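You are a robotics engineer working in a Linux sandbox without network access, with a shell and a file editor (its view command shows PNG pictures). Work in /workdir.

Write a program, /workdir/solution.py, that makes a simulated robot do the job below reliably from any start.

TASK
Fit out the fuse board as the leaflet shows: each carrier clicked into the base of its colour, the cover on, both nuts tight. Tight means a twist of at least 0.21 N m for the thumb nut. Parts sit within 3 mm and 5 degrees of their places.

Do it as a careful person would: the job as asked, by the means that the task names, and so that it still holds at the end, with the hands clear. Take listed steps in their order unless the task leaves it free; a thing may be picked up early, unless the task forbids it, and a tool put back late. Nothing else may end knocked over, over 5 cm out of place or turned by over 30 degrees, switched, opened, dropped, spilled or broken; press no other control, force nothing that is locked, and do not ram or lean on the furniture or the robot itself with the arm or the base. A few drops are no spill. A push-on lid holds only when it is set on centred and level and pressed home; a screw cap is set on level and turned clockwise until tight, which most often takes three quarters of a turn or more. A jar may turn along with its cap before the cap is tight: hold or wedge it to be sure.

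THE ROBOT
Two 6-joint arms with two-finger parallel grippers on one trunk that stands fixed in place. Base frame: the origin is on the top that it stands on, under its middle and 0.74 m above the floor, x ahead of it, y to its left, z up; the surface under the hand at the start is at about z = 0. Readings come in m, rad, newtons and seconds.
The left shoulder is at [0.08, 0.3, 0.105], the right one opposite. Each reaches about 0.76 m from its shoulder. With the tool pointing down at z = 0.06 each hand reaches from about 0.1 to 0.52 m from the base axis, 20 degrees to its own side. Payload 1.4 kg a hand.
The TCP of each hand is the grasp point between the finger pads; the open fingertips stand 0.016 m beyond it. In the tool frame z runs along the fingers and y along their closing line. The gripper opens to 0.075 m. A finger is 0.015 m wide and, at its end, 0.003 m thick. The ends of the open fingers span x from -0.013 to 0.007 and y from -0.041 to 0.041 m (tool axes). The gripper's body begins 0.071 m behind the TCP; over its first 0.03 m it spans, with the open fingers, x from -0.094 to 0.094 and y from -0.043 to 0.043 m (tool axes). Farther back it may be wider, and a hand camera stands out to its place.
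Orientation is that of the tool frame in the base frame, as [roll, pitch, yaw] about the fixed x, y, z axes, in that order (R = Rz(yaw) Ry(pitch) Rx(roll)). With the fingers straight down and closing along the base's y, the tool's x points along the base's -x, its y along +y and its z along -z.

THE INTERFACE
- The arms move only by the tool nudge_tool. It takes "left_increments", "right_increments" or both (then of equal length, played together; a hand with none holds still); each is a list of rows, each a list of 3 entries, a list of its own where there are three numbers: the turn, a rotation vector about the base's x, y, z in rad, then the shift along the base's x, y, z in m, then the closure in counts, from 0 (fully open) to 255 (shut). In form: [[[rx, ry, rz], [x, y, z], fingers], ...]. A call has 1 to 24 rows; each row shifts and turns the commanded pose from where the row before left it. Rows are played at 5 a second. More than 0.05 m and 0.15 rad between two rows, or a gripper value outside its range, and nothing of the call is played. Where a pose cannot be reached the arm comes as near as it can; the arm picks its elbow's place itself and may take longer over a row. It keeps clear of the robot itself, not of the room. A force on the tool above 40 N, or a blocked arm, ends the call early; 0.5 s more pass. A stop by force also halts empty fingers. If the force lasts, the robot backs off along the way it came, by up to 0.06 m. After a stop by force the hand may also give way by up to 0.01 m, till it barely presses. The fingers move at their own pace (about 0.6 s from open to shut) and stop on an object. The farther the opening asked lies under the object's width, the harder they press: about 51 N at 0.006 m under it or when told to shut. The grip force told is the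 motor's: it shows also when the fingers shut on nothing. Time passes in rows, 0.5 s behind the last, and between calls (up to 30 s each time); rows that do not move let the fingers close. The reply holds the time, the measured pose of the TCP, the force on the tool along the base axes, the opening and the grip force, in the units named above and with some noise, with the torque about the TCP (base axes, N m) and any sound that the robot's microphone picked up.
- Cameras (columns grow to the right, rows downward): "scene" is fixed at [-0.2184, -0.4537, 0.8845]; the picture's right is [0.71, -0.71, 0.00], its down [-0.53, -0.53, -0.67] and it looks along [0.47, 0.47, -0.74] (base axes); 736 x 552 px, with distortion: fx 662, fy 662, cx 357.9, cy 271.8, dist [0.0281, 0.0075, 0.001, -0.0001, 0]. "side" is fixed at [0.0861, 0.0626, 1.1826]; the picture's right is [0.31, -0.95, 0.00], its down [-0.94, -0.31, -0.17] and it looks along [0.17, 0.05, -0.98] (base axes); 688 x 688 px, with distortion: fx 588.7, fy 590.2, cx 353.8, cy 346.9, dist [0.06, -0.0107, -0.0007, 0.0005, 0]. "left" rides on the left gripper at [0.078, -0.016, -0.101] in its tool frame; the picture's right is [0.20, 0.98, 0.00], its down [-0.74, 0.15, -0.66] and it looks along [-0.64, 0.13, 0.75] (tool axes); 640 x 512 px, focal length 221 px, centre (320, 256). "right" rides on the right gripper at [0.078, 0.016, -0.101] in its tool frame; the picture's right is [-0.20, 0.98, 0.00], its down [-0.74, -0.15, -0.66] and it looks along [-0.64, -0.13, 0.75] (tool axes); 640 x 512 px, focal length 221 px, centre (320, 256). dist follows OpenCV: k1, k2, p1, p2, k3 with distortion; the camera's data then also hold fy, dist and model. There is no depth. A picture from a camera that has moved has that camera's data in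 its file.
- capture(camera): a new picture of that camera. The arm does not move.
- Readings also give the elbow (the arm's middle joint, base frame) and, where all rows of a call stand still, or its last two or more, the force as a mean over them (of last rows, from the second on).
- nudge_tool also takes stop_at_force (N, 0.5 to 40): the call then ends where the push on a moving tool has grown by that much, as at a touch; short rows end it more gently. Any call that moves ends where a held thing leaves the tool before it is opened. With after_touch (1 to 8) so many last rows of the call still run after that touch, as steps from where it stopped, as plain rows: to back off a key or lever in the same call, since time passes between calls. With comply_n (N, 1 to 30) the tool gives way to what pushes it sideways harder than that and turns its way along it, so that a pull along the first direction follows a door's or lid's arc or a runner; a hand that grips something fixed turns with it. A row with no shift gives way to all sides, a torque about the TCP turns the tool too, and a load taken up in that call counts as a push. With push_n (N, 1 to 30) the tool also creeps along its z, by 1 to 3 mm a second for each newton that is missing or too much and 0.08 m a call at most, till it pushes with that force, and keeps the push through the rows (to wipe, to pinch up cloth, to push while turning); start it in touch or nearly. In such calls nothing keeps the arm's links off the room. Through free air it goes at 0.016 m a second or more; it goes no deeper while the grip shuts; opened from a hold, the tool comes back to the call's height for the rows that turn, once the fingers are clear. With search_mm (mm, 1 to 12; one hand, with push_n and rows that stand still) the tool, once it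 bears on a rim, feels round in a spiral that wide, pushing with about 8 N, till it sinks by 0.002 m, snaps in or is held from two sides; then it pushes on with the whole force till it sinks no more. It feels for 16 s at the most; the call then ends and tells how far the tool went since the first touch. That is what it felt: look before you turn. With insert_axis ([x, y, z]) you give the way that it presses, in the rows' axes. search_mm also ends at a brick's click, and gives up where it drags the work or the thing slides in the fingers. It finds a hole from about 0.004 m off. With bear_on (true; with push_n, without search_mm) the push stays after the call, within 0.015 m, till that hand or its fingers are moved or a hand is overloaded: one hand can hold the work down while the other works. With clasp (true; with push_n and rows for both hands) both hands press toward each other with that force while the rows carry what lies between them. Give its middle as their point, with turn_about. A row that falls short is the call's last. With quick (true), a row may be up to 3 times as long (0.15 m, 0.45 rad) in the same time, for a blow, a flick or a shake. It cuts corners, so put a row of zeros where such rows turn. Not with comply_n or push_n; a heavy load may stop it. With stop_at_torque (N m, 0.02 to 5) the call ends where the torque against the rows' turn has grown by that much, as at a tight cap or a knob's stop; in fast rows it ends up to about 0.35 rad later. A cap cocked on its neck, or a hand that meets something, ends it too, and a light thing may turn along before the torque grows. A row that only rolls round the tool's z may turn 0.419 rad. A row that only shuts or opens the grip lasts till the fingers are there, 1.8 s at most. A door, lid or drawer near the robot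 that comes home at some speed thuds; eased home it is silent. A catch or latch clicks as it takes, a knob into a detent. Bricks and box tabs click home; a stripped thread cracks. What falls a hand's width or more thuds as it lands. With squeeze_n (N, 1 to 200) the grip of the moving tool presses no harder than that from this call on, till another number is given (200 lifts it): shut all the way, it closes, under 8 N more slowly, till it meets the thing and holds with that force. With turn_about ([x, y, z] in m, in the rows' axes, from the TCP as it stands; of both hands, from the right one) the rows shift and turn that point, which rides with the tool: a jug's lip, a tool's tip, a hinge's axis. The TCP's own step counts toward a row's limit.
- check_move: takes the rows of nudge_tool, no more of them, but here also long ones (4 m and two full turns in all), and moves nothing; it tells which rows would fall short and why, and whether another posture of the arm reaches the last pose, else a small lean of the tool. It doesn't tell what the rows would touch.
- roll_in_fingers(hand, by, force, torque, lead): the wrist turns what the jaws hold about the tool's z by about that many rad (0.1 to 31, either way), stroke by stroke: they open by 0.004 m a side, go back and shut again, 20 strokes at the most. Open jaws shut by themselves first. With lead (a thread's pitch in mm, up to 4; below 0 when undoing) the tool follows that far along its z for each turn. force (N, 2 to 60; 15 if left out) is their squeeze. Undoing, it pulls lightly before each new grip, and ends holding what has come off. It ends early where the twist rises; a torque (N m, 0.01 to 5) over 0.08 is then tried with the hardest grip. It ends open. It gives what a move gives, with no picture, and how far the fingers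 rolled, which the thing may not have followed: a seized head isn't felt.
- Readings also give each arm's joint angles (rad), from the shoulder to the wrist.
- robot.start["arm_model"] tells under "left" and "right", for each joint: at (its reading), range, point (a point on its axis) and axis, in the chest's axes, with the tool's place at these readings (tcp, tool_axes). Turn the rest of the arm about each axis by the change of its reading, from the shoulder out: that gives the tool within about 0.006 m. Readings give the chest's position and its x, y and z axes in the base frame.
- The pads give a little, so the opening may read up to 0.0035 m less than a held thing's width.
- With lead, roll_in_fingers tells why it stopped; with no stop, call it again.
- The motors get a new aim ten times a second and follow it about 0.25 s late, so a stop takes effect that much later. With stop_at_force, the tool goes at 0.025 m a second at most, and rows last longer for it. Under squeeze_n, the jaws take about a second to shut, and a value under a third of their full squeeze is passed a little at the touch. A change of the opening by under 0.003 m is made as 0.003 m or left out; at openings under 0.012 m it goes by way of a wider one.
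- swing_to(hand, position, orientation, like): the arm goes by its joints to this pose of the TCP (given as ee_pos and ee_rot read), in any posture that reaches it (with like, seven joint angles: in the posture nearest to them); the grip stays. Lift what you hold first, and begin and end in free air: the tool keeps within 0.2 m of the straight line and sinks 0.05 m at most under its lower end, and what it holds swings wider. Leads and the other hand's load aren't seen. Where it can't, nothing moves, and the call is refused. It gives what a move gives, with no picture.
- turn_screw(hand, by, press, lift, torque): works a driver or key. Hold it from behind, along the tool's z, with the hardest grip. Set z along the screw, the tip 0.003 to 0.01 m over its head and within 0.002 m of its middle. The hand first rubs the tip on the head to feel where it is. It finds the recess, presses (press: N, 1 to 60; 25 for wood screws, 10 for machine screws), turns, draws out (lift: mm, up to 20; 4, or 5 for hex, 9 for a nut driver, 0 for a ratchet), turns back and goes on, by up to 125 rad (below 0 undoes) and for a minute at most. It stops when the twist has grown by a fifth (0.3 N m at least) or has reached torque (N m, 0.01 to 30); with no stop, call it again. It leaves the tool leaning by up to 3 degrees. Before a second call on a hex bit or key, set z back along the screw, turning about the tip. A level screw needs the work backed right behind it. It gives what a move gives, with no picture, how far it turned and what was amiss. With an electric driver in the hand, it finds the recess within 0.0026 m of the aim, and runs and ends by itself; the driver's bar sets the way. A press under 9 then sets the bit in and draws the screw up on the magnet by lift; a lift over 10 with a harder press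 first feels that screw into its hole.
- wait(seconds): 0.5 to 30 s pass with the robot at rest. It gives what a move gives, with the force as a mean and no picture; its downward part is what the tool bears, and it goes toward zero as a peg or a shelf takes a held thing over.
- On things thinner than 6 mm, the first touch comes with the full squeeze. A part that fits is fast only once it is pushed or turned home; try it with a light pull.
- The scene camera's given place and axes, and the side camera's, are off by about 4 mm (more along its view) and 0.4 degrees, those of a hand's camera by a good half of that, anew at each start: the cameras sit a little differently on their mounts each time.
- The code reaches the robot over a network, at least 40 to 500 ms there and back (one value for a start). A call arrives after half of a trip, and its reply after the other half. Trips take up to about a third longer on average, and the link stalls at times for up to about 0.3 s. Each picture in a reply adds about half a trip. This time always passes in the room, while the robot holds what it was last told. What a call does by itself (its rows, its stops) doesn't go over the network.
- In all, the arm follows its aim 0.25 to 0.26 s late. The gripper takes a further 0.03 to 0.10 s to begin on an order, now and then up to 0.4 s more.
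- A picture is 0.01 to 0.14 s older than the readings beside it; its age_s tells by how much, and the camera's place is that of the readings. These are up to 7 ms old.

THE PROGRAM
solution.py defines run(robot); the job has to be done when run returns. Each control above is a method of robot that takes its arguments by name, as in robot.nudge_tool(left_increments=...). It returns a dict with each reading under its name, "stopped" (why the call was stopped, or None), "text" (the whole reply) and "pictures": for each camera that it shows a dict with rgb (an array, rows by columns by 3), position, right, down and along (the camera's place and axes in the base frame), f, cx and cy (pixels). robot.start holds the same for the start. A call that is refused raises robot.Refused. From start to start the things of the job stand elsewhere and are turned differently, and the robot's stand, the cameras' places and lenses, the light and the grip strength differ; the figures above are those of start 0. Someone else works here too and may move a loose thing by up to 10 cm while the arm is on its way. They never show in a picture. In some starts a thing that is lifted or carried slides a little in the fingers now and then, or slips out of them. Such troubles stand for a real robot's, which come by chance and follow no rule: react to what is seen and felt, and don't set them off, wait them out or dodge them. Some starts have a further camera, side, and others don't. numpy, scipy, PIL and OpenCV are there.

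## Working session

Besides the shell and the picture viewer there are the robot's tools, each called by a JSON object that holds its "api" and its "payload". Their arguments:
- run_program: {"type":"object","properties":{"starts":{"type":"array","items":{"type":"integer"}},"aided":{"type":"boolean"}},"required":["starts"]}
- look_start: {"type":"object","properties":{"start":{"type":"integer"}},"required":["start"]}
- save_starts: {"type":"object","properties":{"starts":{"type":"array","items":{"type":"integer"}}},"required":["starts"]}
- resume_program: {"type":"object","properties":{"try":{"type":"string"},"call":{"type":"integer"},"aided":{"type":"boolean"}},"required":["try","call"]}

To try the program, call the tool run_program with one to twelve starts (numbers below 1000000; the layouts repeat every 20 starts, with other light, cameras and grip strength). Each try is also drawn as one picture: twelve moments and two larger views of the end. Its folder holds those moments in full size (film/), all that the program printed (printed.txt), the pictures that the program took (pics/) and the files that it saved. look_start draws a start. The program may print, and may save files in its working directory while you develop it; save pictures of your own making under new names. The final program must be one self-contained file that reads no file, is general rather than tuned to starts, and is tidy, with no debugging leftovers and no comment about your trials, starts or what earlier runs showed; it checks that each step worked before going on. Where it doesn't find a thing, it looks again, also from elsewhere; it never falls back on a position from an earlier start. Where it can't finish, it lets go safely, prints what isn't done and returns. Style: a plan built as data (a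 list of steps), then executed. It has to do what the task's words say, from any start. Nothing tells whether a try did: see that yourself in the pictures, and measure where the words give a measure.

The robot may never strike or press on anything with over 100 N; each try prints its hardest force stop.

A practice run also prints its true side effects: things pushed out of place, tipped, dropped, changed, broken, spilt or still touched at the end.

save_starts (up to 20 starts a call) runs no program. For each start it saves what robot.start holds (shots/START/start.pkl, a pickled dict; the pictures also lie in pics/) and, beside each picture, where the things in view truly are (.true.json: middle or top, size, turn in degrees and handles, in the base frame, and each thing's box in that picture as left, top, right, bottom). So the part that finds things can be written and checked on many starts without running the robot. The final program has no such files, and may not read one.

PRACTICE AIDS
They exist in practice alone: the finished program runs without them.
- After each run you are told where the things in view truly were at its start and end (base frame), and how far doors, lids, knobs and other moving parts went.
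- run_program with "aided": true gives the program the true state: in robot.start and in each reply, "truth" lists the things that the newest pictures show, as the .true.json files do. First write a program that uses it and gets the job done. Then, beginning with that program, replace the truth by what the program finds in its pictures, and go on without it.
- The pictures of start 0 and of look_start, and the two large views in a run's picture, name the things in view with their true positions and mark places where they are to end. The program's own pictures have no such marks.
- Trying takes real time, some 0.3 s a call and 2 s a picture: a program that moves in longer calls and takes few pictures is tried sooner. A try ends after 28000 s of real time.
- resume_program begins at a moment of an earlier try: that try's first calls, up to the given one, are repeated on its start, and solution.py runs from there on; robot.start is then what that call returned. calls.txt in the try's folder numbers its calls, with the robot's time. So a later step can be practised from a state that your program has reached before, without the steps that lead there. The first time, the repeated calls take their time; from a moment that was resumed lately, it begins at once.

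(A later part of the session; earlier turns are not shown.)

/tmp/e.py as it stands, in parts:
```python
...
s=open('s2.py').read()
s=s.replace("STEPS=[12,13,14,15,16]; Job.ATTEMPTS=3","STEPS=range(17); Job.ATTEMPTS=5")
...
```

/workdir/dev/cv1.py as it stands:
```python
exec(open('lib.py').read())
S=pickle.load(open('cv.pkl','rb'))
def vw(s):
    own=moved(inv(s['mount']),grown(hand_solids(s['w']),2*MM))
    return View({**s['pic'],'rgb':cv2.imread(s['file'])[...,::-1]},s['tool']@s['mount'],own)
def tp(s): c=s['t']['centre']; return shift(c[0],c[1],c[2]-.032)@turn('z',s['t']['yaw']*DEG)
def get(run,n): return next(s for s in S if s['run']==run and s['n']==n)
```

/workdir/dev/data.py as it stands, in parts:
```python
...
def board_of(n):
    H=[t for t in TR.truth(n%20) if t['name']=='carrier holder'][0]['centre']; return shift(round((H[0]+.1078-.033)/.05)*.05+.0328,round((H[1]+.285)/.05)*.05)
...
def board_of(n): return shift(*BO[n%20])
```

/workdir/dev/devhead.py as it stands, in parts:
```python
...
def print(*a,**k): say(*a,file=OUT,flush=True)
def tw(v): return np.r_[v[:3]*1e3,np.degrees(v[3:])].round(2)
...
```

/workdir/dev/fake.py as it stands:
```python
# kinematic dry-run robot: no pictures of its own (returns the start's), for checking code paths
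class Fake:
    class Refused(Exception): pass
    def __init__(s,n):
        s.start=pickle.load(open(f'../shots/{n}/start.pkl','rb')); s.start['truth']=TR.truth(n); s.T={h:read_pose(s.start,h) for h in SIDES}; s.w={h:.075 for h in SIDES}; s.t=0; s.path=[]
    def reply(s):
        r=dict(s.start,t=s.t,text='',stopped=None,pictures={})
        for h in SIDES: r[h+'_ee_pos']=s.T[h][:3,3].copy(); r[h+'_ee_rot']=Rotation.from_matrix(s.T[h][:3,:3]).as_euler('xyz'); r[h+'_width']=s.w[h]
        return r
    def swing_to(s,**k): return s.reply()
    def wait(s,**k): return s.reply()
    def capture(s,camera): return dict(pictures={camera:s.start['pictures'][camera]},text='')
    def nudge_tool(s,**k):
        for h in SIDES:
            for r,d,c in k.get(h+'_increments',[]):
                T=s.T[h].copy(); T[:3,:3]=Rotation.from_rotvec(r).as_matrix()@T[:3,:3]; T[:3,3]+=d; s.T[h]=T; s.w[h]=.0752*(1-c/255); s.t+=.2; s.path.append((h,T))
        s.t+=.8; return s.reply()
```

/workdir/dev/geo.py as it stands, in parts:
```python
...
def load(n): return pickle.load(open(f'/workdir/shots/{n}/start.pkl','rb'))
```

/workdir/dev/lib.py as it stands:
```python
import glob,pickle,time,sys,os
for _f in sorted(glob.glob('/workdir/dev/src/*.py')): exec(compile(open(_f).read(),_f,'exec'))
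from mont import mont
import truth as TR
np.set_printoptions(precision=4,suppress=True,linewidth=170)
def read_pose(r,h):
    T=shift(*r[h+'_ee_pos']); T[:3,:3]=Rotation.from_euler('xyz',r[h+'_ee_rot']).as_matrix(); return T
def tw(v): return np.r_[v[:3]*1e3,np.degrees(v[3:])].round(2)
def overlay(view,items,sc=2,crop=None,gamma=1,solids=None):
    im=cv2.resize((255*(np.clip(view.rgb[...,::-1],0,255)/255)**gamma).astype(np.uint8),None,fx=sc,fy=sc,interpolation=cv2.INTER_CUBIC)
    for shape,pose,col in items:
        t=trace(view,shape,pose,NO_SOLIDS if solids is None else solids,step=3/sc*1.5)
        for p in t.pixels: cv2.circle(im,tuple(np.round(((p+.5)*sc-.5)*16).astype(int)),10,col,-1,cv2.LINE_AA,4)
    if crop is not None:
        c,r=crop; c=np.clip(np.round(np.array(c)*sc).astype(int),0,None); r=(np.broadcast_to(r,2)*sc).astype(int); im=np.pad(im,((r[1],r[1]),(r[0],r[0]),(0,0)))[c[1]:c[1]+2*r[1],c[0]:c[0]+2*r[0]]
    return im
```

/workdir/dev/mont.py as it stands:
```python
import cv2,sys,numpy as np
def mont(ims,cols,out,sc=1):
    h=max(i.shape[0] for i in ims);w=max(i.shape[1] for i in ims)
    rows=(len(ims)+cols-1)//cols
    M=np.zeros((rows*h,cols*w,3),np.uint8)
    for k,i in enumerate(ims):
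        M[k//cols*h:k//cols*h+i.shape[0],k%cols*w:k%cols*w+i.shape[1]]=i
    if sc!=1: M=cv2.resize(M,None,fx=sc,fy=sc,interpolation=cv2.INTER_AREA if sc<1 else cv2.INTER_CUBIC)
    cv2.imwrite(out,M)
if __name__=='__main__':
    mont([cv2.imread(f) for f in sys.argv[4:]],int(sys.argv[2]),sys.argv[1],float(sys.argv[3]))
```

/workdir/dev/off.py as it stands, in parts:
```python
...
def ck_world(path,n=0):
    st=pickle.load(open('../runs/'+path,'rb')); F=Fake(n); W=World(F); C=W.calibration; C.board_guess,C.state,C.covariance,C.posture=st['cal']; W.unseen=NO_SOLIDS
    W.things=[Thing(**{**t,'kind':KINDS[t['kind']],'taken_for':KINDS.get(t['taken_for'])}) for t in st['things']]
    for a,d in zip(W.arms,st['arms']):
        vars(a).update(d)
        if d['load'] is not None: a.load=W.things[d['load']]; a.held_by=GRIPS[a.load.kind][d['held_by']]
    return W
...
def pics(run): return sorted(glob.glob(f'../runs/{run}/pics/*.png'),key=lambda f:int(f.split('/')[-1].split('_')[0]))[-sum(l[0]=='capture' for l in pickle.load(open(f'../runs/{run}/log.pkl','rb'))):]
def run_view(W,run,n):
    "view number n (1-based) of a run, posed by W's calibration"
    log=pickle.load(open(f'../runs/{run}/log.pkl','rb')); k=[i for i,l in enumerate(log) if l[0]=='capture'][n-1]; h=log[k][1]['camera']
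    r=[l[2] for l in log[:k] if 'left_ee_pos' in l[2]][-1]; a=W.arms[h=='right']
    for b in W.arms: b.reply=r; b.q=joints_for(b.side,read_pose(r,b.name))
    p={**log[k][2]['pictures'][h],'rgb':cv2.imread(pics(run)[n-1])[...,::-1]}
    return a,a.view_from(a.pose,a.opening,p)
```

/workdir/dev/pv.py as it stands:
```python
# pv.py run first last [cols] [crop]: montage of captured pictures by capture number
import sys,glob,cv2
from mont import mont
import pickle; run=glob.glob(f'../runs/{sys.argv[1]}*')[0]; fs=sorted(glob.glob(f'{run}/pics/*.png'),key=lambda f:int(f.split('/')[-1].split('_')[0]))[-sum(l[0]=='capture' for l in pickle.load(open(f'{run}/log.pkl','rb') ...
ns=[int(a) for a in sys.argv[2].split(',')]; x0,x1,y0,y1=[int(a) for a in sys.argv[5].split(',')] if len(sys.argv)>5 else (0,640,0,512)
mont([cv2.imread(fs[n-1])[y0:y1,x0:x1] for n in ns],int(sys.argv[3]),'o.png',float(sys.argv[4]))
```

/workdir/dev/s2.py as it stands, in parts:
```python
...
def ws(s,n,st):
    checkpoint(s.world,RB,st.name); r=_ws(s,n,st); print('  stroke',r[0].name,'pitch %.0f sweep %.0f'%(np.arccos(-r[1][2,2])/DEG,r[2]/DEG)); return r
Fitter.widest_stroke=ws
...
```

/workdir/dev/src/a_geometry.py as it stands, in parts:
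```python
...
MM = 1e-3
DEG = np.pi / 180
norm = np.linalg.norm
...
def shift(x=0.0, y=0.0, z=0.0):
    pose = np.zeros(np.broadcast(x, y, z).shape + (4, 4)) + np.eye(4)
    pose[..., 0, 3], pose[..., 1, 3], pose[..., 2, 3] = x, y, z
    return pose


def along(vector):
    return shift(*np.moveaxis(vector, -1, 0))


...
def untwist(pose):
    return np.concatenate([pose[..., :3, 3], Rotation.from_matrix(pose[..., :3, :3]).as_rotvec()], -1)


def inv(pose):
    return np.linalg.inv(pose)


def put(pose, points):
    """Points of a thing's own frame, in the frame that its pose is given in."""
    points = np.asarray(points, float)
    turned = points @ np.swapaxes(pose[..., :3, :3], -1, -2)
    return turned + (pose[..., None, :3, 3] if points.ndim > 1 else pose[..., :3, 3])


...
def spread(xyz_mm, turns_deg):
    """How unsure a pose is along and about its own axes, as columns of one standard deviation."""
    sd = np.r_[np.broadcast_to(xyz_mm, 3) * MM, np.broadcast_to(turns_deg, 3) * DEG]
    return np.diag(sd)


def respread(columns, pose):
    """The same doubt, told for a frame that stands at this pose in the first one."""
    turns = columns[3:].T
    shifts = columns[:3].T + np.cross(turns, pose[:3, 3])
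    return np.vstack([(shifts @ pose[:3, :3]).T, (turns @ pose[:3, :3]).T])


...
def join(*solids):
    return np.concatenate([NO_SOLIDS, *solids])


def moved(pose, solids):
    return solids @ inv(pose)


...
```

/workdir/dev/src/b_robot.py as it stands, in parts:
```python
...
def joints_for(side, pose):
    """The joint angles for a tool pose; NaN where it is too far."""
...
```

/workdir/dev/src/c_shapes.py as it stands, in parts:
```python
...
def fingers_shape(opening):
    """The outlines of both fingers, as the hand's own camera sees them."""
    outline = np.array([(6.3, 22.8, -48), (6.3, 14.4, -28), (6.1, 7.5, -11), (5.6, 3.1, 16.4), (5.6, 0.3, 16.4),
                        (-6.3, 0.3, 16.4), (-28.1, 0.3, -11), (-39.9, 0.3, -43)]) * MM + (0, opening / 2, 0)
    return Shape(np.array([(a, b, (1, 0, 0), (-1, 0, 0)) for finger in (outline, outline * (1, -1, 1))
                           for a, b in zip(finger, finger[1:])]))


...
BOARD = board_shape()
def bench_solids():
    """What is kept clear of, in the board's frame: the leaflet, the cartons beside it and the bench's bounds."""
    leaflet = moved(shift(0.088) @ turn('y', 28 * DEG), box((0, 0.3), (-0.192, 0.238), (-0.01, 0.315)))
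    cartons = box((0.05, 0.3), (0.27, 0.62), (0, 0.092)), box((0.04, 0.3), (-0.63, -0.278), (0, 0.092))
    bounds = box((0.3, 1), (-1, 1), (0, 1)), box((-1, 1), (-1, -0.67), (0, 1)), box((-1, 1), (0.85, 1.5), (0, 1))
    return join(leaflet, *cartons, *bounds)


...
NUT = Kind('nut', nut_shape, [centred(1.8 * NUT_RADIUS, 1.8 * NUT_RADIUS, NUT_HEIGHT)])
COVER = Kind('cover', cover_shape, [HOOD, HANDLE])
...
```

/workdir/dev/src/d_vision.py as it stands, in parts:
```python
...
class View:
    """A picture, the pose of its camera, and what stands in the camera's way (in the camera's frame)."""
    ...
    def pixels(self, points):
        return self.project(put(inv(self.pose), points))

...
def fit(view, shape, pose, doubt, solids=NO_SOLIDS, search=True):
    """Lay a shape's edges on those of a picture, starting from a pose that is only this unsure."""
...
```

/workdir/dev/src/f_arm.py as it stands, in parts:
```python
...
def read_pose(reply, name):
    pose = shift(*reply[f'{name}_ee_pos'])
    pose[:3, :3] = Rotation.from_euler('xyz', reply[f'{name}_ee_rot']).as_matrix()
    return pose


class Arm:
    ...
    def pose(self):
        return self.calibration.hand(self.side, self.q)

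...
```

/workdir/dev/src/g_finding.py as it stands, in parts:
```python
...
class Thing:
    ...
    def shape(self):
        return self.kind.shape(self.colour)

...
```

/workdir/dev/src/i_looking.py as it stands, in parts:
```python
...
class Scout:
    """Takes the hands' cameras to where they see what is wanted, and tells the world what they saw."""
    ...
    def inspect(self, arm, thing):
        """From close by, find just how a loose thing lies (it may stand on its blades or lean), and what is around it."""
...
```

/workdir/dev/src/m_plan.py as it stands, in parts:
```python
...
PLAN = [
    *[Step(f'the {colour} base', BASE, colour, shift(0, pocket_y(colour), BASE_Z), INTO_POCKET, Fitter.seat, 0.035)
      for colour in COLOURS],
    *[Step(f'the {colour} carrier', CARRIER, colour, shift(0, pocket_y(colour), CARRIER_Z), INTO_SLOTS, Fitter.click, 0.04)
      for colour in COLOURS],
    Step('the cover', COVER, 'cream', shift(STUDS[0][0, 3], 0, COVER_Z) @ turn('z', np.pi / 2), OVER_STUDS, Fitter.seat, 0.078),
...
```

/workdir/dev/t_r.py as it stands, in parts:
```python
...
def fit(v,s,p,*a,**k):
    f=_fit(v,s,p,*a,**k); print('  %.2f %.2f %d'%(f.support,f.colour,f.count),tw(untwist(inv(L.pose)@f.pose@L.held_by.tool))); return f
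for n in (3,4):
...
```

```bash
cd /workdir/runs; f(){ sed -n "$2p" 035_start$1/out.txt | grep -v 'line [0-9]\|== the' | cut -c1-200; }; echo 209; f 209 14,40; echo 210; f 210 30,56; echo 216; f 216 9,60
```

```text
209
  pick nut [ 0.276 -0.232  0.013] ls36:0.80
  loca 99#35 bf0 s0.59 c0.63 n82 [ 0.2754 -0.2255  0.0156] b nut [0.281, -0.228, 0.008] y138.0 t0
  meas 105#36 bf0 59/63/70 hold [ 1.   -0.92  0.21  0.29 -3.77 -0.19] w27.8 rel [-258.2 -268.7   34.6] b nut [0.278, -0.225, 0.025] y137.0 t2
  meas 109#37 bf1 55/61/53 hold [ 1.14 -0.97  0.26  0.15 -4.6  -0.04] w27.8 rel [  1.  134.1 129. ] b nut [0.538, 0.178, 0.124] y167.0 t6
  meas 112#38 bf1 51/56/56 hold [ 0.8  -1.1   0.33  0.03 -4.16  0.06] w27.8 rel [ -0.4 134.3 119.5] b nut [0.537, 0.178, 0.114] y167.0 t8
   [116 299s] the left tool went since the first touch: [0.0053, -0.0074, -0.0132] | stopped in row 2 (left hand): the held thing left the tool; the commanded pose is now the measured one
  offs 8.6 3.4 3.8
  loca 121#39 bf1 s0.38 c0.11 n68 [0.5353 0.1757 0.102 ] cover [0.533, 0.05, 0.075] y90.0 t0
  offs 0.0 0.0 0.0
  loca 123#40 bf0 s0.31 c0.08 n73 [0.5353 0.1757 0.102 ] cover [0.533, 0.05, 0.075] y90.0 t0
  offs 0.0 0.0 0.0
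  loca 125#41 bf0 s0.33 c0.13 n76 [0.5353 0.1757 0.102 ] cover [0.533, 0.05, 0.075] y90.0 t0
  offs 0.0 0.0 0.0
  loca 127#42 bf0 s0.26 c0.16 n64 [0.5353 0.1757 0.102 ] cover [0.533, 0.05, 0.075] y90.0 t0
  offs 0.0 0.0 0.0
!!the left nut: it does not sit right
  pick nut [0.535 0.176 0.102] ls30:0.86
!!the left nut: the nut is not where it was
  pick nut [ 0.365 -0.472  0.011] rs12:0.92
  loca 141#45 bf0 s0.65 c1.00 n76 [ 0.3572 -0.4733  0.0102] b nut [0.371, -0.468, 0.008] y114.0 t0
  meas 149#46 bf0 71/74/74 hold [-1.36  0.67  2.4  -0.04  0.83  0.01] w28.7 rel [-170.9 -517.4   34.8] b nut [0.368, -0.466, 0.034] y113.0 t1
  meas 152#47 bf1 73/73/73 hold [-2.01  0.47  3.55  0.08  1.32 -0.01] w28.7 rel [-245.   -29.5   46.6] b nut [0.289, 0.021, 0.044] y122.0 t0
210
  loca 160#47 bf0 s0.78 c0.73 n81 [0.5407 0.1122 0.1027] b nut [0.533, 0.132, 0.102] y-162.0 t0
  offs 2.6 0.7 0.7
  pick nut [ 0.631 -0.244  0.01 ] rs42:0.54
!!the right nut: the nut is not where it was
  pick nut [ 0.637 -0.25   0.007] rs42:0.33
!!the right nut: the nut is not where it was
  pick nut [ 0.635 -0.253  0.01 ] rs36:0.28
  loca 187#53 bf0 s0.57 c0.34 n90 [ 0.635  -0.2525  0.0076] b nut [0.641, -0.227, 0.008] y170.0 t0
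!!the right nut: the nut is not where it was
  pick nut [ 0.631 -0.252  0.01 ] rs36:0.13
  loca 200#56 bf0 s0.00 c0.00 n0 [ 0.6364 -0.2523  0.007 ] b nut [0.641, -0.227, 0.008] y170.0 t0
!!the right nut: the nut is not where it was
  pick nut [ 0.635 -0.252  0.008] rs36:0.05
  pick nut [ 0.635 -0.25   0.008] rs36:0.42
  loca 212#59 bf0 s0.57 c0.39 n84 [ 0.6219 -0.2482  0.0106] b nut [0.641, -0.227, 0.008] y170.0 t0
!!the right nut: the nut is not where it was
END ['the right nut'] cpu 160.276113996
216
   [91 238s] the right tool went since the first touch: [-0.0094, 0.0021, -0.001]
  offs 35.7 42.6 1.5
  meas 97#33 bf1 80/80/59 hold [-2.79  0.53 -4.58 -0.14  0.18 -0.3 ] w59.7 rel [-24.9   6.5  85.9] cover [0.509, -0.044, 0.118] y-83.0 t3
   [101 258s] the right tool went since the first touch: [-0.0091, 0.001, -0.0001]
  offs 33.2 44.8 3.4
  meas 107#34 bf1 79/72/54 hold [-2.78  0.33 -4.98 -0.94  0.54 -0.4 ] w59.7 rel [-27.3   6.2  83.9] cover [0.508, -0.045, 0.116] y-84.0 t5
   [111 286s] the right tool went since the first touch: [-0.0092, -0.0001, -0.0031]
  offs 34.1 38.2 3.8
  meas 117#35 bf1 74/73/53 hold [-2.98  0.27 -3.93 -0.58  0.65 -0.3 ] w59.7 rel [-27.4   5.6  82.8] cover [0.506, -0.045, 0.115] y-84.0 t5
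   [121 314s] the right tool went since the first touch: [-0.0092, 0.0015, -0.0002] | stopped in row 2 (right hand): it sank and bears again, or is held from two sides; the commanded pose is now the m
  offs 35.9 41.1 3.1
  meas 127#36 bf1 74/77/57 hold [-2.9   0.26 -4.03 -0.7   0.54 -0.36] w59.7 rel [-27.1   5.4  84. ] cover [0.507, -0.045, 0.117] y-84.0 t4
   [131 341s] the right tool went since the first touch: [-0.0068, -0.0013, -0.002] | stopped in row 2 (right hand): it sank and bears again, or is held from two sides; the commanded pose is now the m
  offs 36.0 40.2 5.6
  meas 137#37 bf1 75/74/58 hold [-2.89  0.28 -4.03 -0.74  0.48 -0.37] w59.7 rel [-26.6   4.9  83.5] cover [0.507, -0.046, 0.116] y-84.0 t4
   [141 367s] the right tool went since the first touch: [-0.0092, 0.001, -0.0013]
  offs 32.8 38.0 3.2
!!the cover: it does not go in
  meas 150#38 bf1 73/76/59 hold [-2.9   0.33 -4.03 -0.76  0.74 -0.36] w59.7 rel [ -6.5  -4.4 111.3] cover [0.526, -0.054, 0.144] y-89.0 t2
  meas 153#39 bf1 71/72/58 hold [-2.83  0.49 -4.09 -0.67  0.48 -0.34] w59.7 rel [ 0.8 -0.4 62.2] cover [0.533, -0.051, 0.095] y-90.0 t1
   [157 406s] the right tool went since the first touch: [-0.0008, -0.0004, -0.0015]
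  offs 5.3 -0.8 6.1
  loca 162#40 bf0 s0.74 c-0.55 n730 [ 0.5352 -0.051   0.0436] cover [0.533, -0.051, 0.075] y-90.0 t0
  offs 2.1 1.1 0.2
  pick nut [ 0.328 -0.449  0.01 ] rs48:0.67
  loca 169#42 bf0 s0.83 c0.00 n14 [ 0.3254 -0.4548  0.0062] b nut [0.323, -0.454, 0.008] y162.0 t0
!!the left nut: the nut is not where it was
  pick nut [ 0.321 -0.455  0.008] rs48:0.67
  loca 178#44 bf0 s0.39 c0.49 n80 [ 0.3093 -0.4555  0.0096] b nut [0.323, -0.454, 0.008] y162.0 t0
!!the left nut: the fingers did not shut on the nut
  pick nut [ 0.309 -0.455  0.01 ] rs48:0.67
  loca 194#46 bf0 s0.00 c0.00 n0 [ 0.3329 -0.452   0.0074] b nut [0.341, -0.451, 0.008] y-89.0 t0
!!the left nut: the nut is not where it was
  pick nut [ 0.327 -0.454  0.009] rs48:0.67
  loca 202#48 bf0 s0.00 c0.00 n0 [ 0.3372 -0.448   0.0069] b nut [0.341, -0.451, 0.008] y-89.0 t0
!!the left nut: the nut is not where it was
  pick nut [ 0.337 -0.449  0.007] rs48:0.67
  loca 211#50 bf0 s0.58 c0.36 n82 [ 0.3277 -0.4445  0.0095] b nut [0.341, -0.451, 0.008] y-89.0 t0
!!the left nut: the nut is not where it was
```

```bash
cd /workdir/dev; sed -n 1,9p ../runs/035_start216/out.txt | cut -c1-200;  python pv.py 035_start216 41,42,44,46 4 0.6 0,640,0,360; cp o.png o1.png; python pv.py 035_start210 48,52,53,56 4 0.6 0,640,0,360; cp o.png o2.png; python pv.py 035_start209 35,36,37,38 4 1.6 200,440,150,330; cp o.png o3.png; python -c "
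import cv2,numpy as np
a=[cv2.imread('o%d.png'%i) for i in(1,2,3)]; w=min(x.shape[1] for x in a); cv2.imwrite('o.png',np.vstack([x[:,:w] for x in a]))"
```

```text
board [ 0.5349 -0.0488] -0.13730217957112353 170.8 ['yellow base', 'white base', 'cover', 'red carrier', 'white carrier', 'black base', 'red base', 'green base', 'blue base', 'blue carrier', 'green ca
== the cover t=171 call 66 cpu 79
  pick cover [ 0.4    0.221 -0.002] rs48:0.67
  loca 73#29 bf0 s0.77 c-0.44 n813 [0.395 0.225 0.003] cover [0.397, 0.219, 0.032] y-3.0 t0
  meas 79#30 bf0 44/77/77 hold [-2.99 -1.1  -3.17  0.88 -0.22 -0.03] w59.7 rel [-143.3  267.1   28.6] cover [0.393, 0.214, 0.056] y-3.0 t2
== the cover t=197 call 79 cpu 86
  meas 84#31 bf1 66/57/56 hold [-3.23  0.57 -2.83  0.26  0.08 -0.29] w59.7 rel [-27.1   9.6 104.2] cover [0.507, -0.04, 0.137] y-85.0 t6
  meas 87#32 bf1 79/78/59 hold [-2.9   0.58 -4.21  0.54  0.18 -0.09] w59.7 rel [-29.6   8.6  86.3] cover [0.504, -0.042, 0.118] y-85.0 t3
   [91 238s] the right tool went since the first touch: [-0.0094, 0.0021, -0.001]
```

View /workdir/dev/o.png

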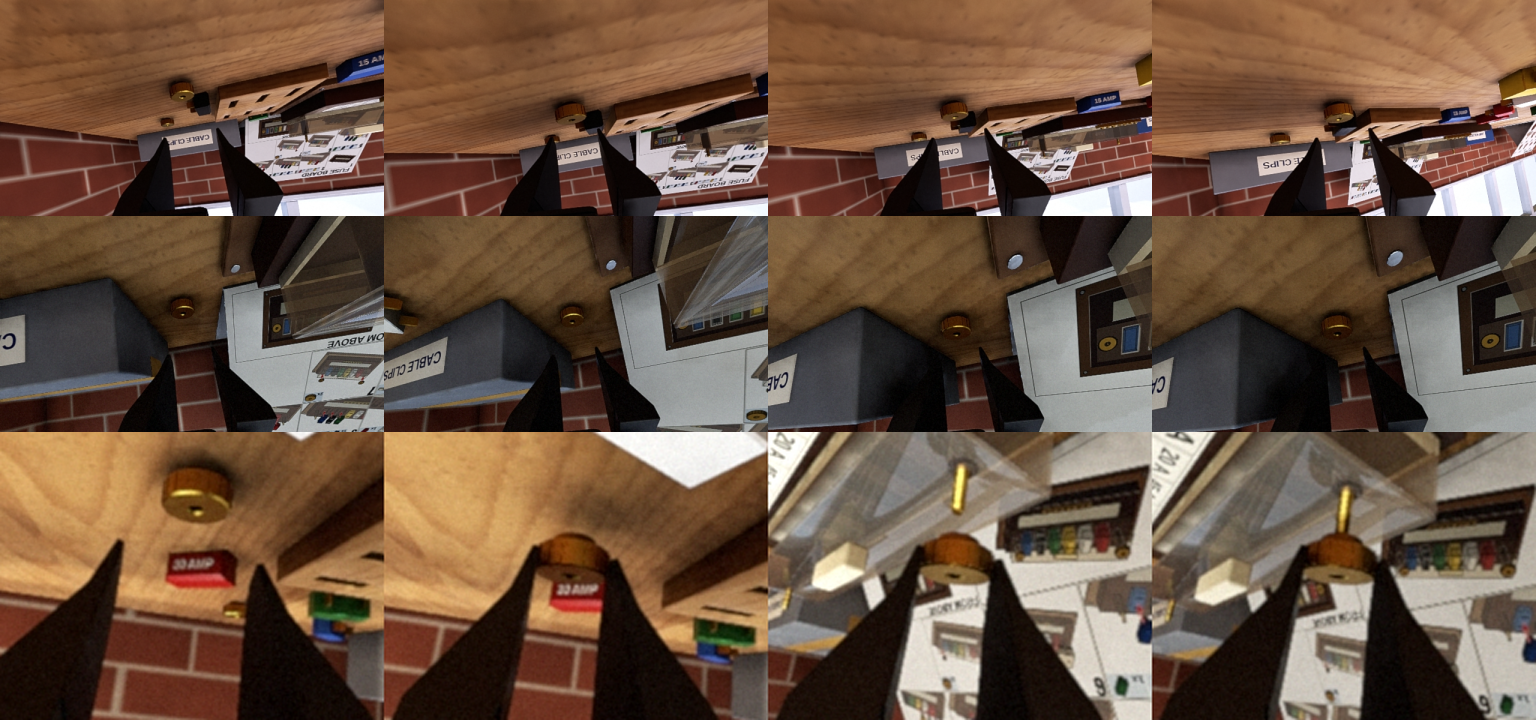

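```bash
cd /workdir/dev; cat > t.py <<'E'
import re,glob,numpy as np
B={9:(.533,.05),10:(.533,0),11:(.533,0),12:(.533,.1),13:(.483,-.1),14:(.533,.05),16:(.533,-.05),17:(.533,-.15),18:(.533,0),19:(.533,-.15)}
for f in sorted(glob.glob('../runs/035*/out.txt')):
    n=int(f.split('/')[2][-3:]); b=np.r_[B[n%20],0]; pk=''
    for l in open(f):
        if 'pick' in l and 'nut' in l: pk=l.split()[-1]
        m=re.search(r'meas (\S+) bf1 (\S+) hold \[(.*?)\] w(\S+) rel \[(.*?)\] b nut \[(.*?)\]',l)
        if m:
            rel=np.array(m[5].split(),float); t=np.array(m[6].split(','),float); h=np.array(m[3].split(),float)
            if rel[2]>100 and rel[2]<124: print(n,pk,m[1],m[2],'w',m[4],'hold',h[[0,1,2,4]],'true-est',((t-b)*1e3-rel-(-.7,0,0)).round(1))
E
python t.py; grep -h "thumb nut" -A6 ../shots/0/*side.true.json | head -20 | tr -d '\n '
```

```text
209 ls36:0.80 112#38 51/56/56 w 27.8 hold [ 0.8  -1.1   0.33 -4.16] true-est [ 5.1 -6.3 -5.5]
209 ls24:0.93 174#52 82/82/82 w 28.7 hold [-0.49 -0.09  1.02 -0.13] true-est [ 1.1 -0.6 -0.2]
210 ls30:0.86 151#46 84/84/84 w 28.6 hold [-1.24  0.17  1.    0.72] true-est [-2.3  0.2  1.7]
211 ls30:0.86 159#48 80/80/80 w 29.0 hold [-2.86  0.02  5.09 -1.61] true-est [-0.9  1.4  0.7]
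211 rs30:0.86 186#54 73/74/75 w 29.0 hold [-0.86  0.19  2.61 -1.  ] true-est [ 0.6  0.  -0.5]
212 ls24:0.93 120#40 78/80/80 w 28.8 hold [-1.52 -0.35  3.67 -0.91] true-est [ 1.9  0.3 -0.3]
212 rs36:0.80 148#46 83/83/83 w 28.6 hold [-1.71 -0.29  1.22 -0.55] true-est [-2.7 -0.1  1.2]
213 rs36:0.75 115#38 86/86/86 w 28.3 hold [-2.52 -0.09  0.92 -0.55] true-est [-4.  -1.3  2.6]
213 rs24:0.93 142#44 81/80/79 w 28.3 hold [-3.61  0.18  3.98  2.05] true-est [-0.4  0.4  0.9]
214 ls24:0.93 132#42 79/82/81 w 28.4 hold [-0.03  0.07  0.49 -0.08] true-est [0.3 0.2 0.7]
214 rs36:0.80 176#51 92/92/92 w 28.6 hold [-1.14 -0.1   2.9  -0.06] true-est [-2.4 -0.4  1.7]
216 rs24:0.93 233#55 82/82/70 w 28.6 hold [-1.2   0.17  0.61 -0.62] true-est [-0.5 -0.5  0. ]
217 rs36:0.80 161#45 85/84/54 w 28.6 hold [-3.07 -0.37  1.61 -1.  ] true-est [-4.   0.2  1.8]
217 rs36:0.80 170#46 65/62/60 w 28.4 hold [-4.57  0.16  1.64  1.1 ] true-est [-5.2 -0.8  2.6]
217 rs24:0.93 199#52 84/84/63 w 28.6 hold [0.85 0.28 2.13 0.76] true-est [ 0.2  0.4 -0.1]
218 ls30:0.86 132#42 80/79/78 w 28.1 hold [-0.45  0.1   3.49 -0.74] true-est [-1.1  0.8  0.2]
218 rs24:0.93 169#50 83/84/56 w 28.6 hold [-1.64  0.11  0.49  0.41] true-est [-1.3 -0.5  0.8]
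219 rs36:0.76 130#42 84/84/68 w 28.4 hold [-2.84 -0.19  2.44 -0.81] true-est [-2.4 -0.6  0.8]
219 rs24:0.93 162#49 81/83/82 w 28.8 hold [-2.11  0.77  1.26 -0.54] true-est [ 3.8 -1.4 -3.2]
219 rs24:0.93 177#51 65/57/60 w 28.4 hold [-3.18 -0.23 -1.96  4.34] true-est [ 3.6  0.3 -5.1]grep: ../shots/0/*side.true.json: No such file or directory
```

```bash
cd /workdir/dev; cat > ds.py <<'E'
# ds.py: data set of close pictures of a kind of thing: ds('035','nut')
exec(open('off.py').read())
import re
def ds(prefix,word,near=.26):
    S=[]
    for run in sorted(glob.glob(f'../runs/{prefix}*')):
        run=run.split('/')[-1]; log=[l for l in pickle.load(open(f'../runs/{run}/log.pkl','rb')) if 'refused' not in l[2]]; fs=pics(run)
        cks=sorted(int(f.split('_')[-1][:-4]) for f in glob.glob(f'../runs/{run}/ck_*')); n=0; Ws={}
        for i,l in enumerate(log):
            if 'left_ee_pos' in l[2]: r=l[2]
            if l[0]!='capture': continue
            n+=1
            if i<=cks[0]: continue
            c=max(c for c in cks if c<i)
            if c not in Ws: Ws={c:ck_world(f'{run}/ck_{c}.pkl')}; tag=pickle.load(open(f'../runs/{run}/ck_{c}.pkl','rb'))['tag']
            if word not in tag: continue
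            W=Ws[c]; h=l[1]['camera']; a=W.arms[h=='right']
            for b in W.arms: b.reply=r; b.q=joints_for(b.side,read_pose(r,b.name))
            T=l[2].get('truth'); T=T['things'] if isinstance(T,dict) else T; t=[x for x in T if word in x['name']]
            if not t: continue
            t=min(t,key=lambda x:norm(x['centre']-a.pose[:3,3]))
            if norm(t['centre']-a.pose[:3,3])>.11: continue
            S.append(dict(run=run[-3:],n=n,h=h,file=fs[n-1],pic=l[2]['pictures'][h],tool=a.pose,mount=a.mount,w=a.opening,force=r[h+'_gripper_force'],t=t,board=W.board,q=a.q,tag=tag))
    return S
if sys.argv[0]=='ds.py':
    S=ds(sys.argv[1],sys.argv[2]); pickle.dump(S,open(sys.argv[2]+'.pkl','wb')); print(len(S),S[0]['t'])
E
python ds.py 035 nut; cat > nv.py <<'E'
exec(open('cv1.py').read()); S=pickle.load(open('nut.pkl','rb'))
E
cat > t.py <<'E'
exec(open('nv.py').read())
ims=[]; sh=NUT.shape('brass')
for k in (('209',34),('209',35),('216',42),('216',44),('210',53),('211',45),('212',44),('213',36),('217',43),('218',40),('219',40),('214',49)):
    try: s=get(*k)
    except StopIteration: print('no',k); continue
    v=vw(s); P=shift(*s['t']['centre'])
    f=max((fit(v,x,P,spread((d,d,d),(1,1,.01))) for d in(6,12) for x in (sh,replace(sh,colour=None))),key=lambda f:f.support)
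    print(k,'%.2f %.2f'%(f.support,f.colour),'pitch %.0f'%(np.arccos(-s['tool'][2,2])/DEG),tw(untwist(inv(P)@f.pose)))
    ims.append(overlay(v,[(sh,f.pose,(255,255,0))],sc=5,gamma=.7,crop=(v.pixels(f.pose[:3,3]),(36,28))))
mont(ims,4,'o.png',1)
E
python t.py
```

```text
157 {'name': 'thumb nut', 'centre': [0.281, -0.228, 0.008], 'size': [0.03, 0.03, 0.016], 'yaw': 138.0, 'tilt': 0, 'foot_top_z': [0.0, 0.016]}
('209', 34) 0.57 0.00 pitch 36 [-7.01  3.62 10.48 -1.84  0.14 -0.  ]
('209', 35) 0.58 0.64 pitch 38 [-7.24  2.09  7.69 -1.83  0.34  0.  ]
('216', 42) 0.76 0.00 pitch 47 [-1.53  0.32 -1.16 -1.06  0.63  0.  ]
('216', 44) 0.73 0.00 pitch 48 [-3.72  0.21 -0.02 -0.99  1.85  0.  ]
('210', 53) 0.75 0.00 pitch 37 [ -4.92 -27.39  -3.12  -0.    -1.15   0.  ]
('211', 45) 0.75 0.86 pitch 29 [-4.17 -0.07  0.09  0.26  0.66  0.  ]
('212', 44) 0.88 0.00 pitch 36 [-7.51 -1.26  4.35 -0.22 -0.56 -0.  ]
('213', 36) 0.88 0.00 pitch 35 [26.21 10.94 -0.78 -0.44  0.14 -0.  ]
('217', 43) 0.51 0.00 pitch 36 [ 4.33  0.35 21.34 -1.28 -2.39 -0.  ]
('218', 40) 0.75 0.83 pitch 30 [ -1.54 -11.15   0.42  -0.68   1.34  -0.  ]
('219', 40) 0.83 0.00 pitch 35 [ 4.25  2.15 -0.98 -0.39  0.27 -0.  ]
('214', 49) 0.92 0.00 pitch 34 [15.14 16.59 -2.59 -0.58  1.22  0.  ]
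```

View /workdir/dev/o.png

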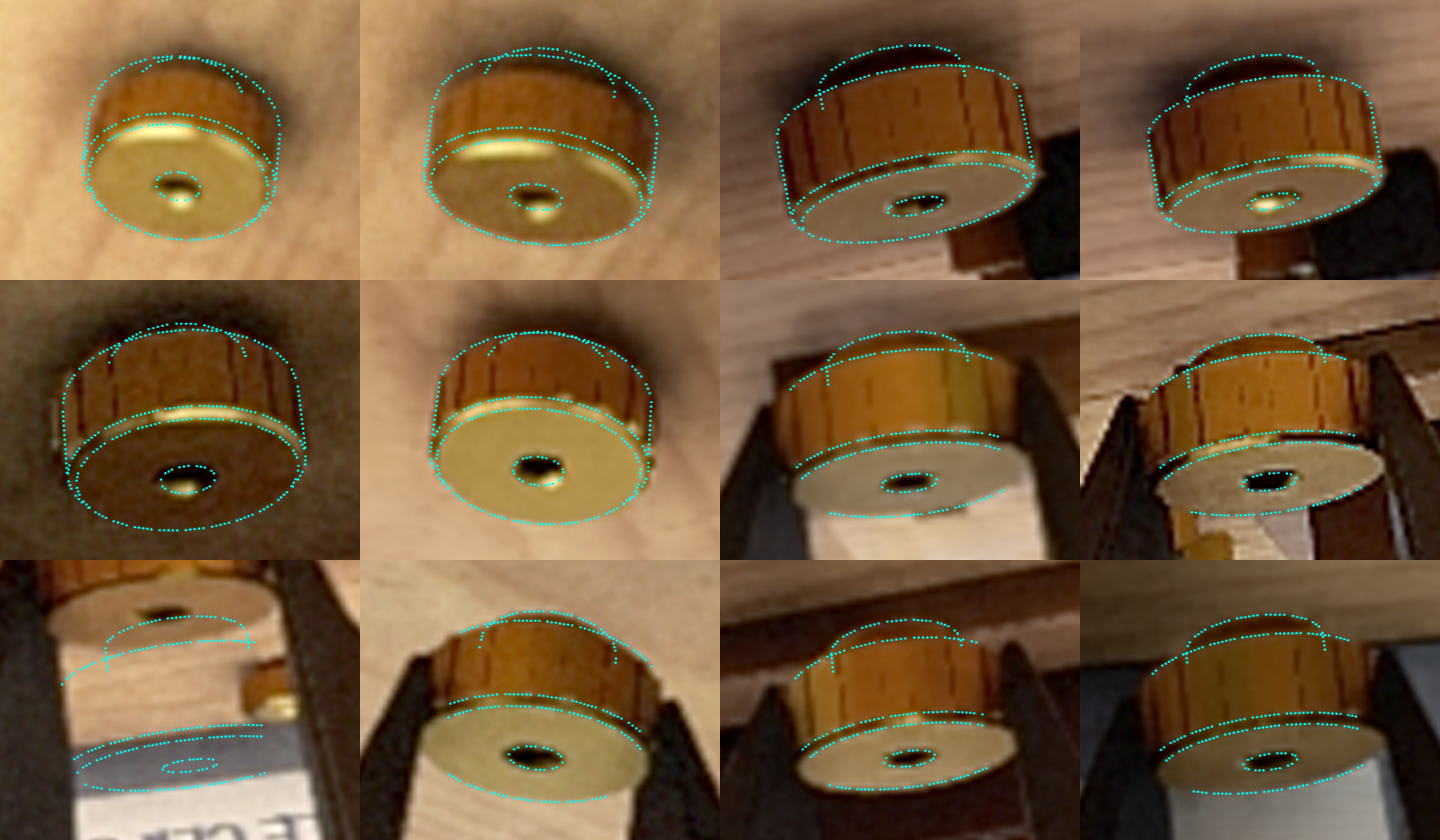

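```bash
cd /workdir/dev; grep -n "== the" ../runs/035_start216/out.txt | sed -n 4,6p; cat > t.py <<'E'
exec(open('off.py').read())
W=ck_world('035_start216/ck_162.pkl'); a,v=run_view(W,'035_start216',41); S=Scout(W); S.glance=lambda arm:v
t=min(W.things,key=lambda t:norm(t.pose[:2,3]-(.328,-.449))); old=list(W.things); S.inspect(a,t); print(t.pose[:3,3],v.pose[:3,3])
print([(str(x),x.pose[:3,3].round(3),round(x.clarity,2)) for x in W.things if x not in old],[str(x) for x in old if x not in W.things])
exec(open('nv.py').read()); sh=replace(NUT.shape('brass'),colour=None)
for k in (('209',34),('209',35),('211',45),('210',53)):
    s=get(*k); v=vw(s); P=shift(*s['t']['centre']); f=max((fit(v,sh,P,spread((d,d,d),(1,1,.01))) for d in(6,12)),key=lambda f:f.support)
    top=put(f.pose,(0,0,.008)); ray=top-v.pose[:3,3]; ray/=norm(ray); o=[]
    for d in range(-6,19,2):
        g=fit(v,sh,along(ray*d*MM)@f.pose,respread(np.c_[np.r_[np.cross(ray,(0,0,1))*MM,0,0,0],np.r_[np.cross(ray,np.cross(ray,(0,0,1)))*MM,0,0,0]],np.eye(4)),search=False); o.append('%d:%.0f'%(d,100*g.support))
    print(k,*o)
E
python t.py
```

```text
35:== the left nut t=410 call 162 cpu 107
40:== the left nut t=428 call 172 cpu 111
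45:== the left nut t=448 call 188 cpu 114
[ 0.3247 -0.4547  0.0051] [ 0.1544 -0.4309  0.0914]
[('nut', array([ 0.314, -0.454,  0.01 ]), np.float64(1.0))] ['nut']
('209', 34) -6:53 -4:54 -2:55 0:57 2:57 4:57 6:67 8:70 10:70 12:71 14:69 16:67 18:64
('209', 35) -6:44 -4:51 -2:57 0:59 2:59 4:56 6:63 8:67 10:70 12:70 14:68 16:63 18:59
('211', 45) -6:54 -4:54 -2:63 0:69 2:73 4:73 6:70 8:68 10:64 12:59 14:60 16:58 18:56
('210', 53) -6:62 -4:68 -2:74 0:75 2:73 4:67 6:67 8:62 10:64 12:61 14:53 16:51 18:46
```

```bash
cd /workdir/dev; cat > nd.py <<'E'
exec(open('ds.py').read())
import multiprocessing as mp
cv2.setNumThreads(1)
src=open('cv1.py').read().split('\n',2)[2]; exec(src)
S=ds('035','nut')
for s in ds('034','nut'):
    r='034_start'+s['run']; h=s['h']; st=pickle.load(open(f'../runs/{r}/log.pkl','rb'))[0][2] if 'last' not in dir() or last!=r else st; last=r
    f=fit(View({**st['pictures'][h],'rgb':cv2.imread(f'../runs/{r}/pics/000_{h}.png')[...,::-1]},s['mount']),fingers_shape(st[h+'_width']),np.eye(4),spread(2.3,.25))
    S.append({**s,'tool':s['tool']@f.pose,'mount':inv(f.pose)@s['mount']})
def job(s):
    v=vw(s); B=board_of(int(s['run'])%20); cov=moved(B@PLAN[12].place,COVER.solids)
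    f=fit(v,BOARD,B,respread(spread(5,.8),inv(s['tool'])@B),join(cov,moved(B,bench_solids())))
    if f.support>.7 and f.count>150: return {**s,'tool':B@inv(f.pose)@s['tool'],'bf':1}
    return {**s,'bf':0}
with mp.Pool(2) as p: S=p.map(job,S,1)
pickle.dump(S,open('nut.pkl','wb')); print(len(S),sum(s['bf'] for s in S),sum(s['bf'] and s['force']<3 for s in S))
E
export OMP_NUM_THREADS=1 OPENBLAS_NUM_THREADS=1; time python nd.py; grep -n "def board_of" -A6 data.py fake.py | head
```

```text
264 76 40
data.py:10:def board_of(n):
data.py-11-    H=[t for t in TR.truth(n%20) if t['name']=='carrier holder'][0]['centre']; return shift(round((H[0]+.1078-.033)/.05)*.05+.0328,round((H[1]+.285)/.05)*.05)
data.py-12-def calviews():
data.py-13-    ALL,G=pickle.load(open('cal2.pkl','rb'))
data.py-14-    for n,(vs,masks) in ALL.items():
data.py-15-        for v in vs:
data.py-16-            if not(v.q[0]>150 and v.q[2]>.7): continue
--
data.py:41:def board_of(n): return shift(*BO[n%20])
real	2m49.900s
user	3m12.097s
sys	0m18.408s
```

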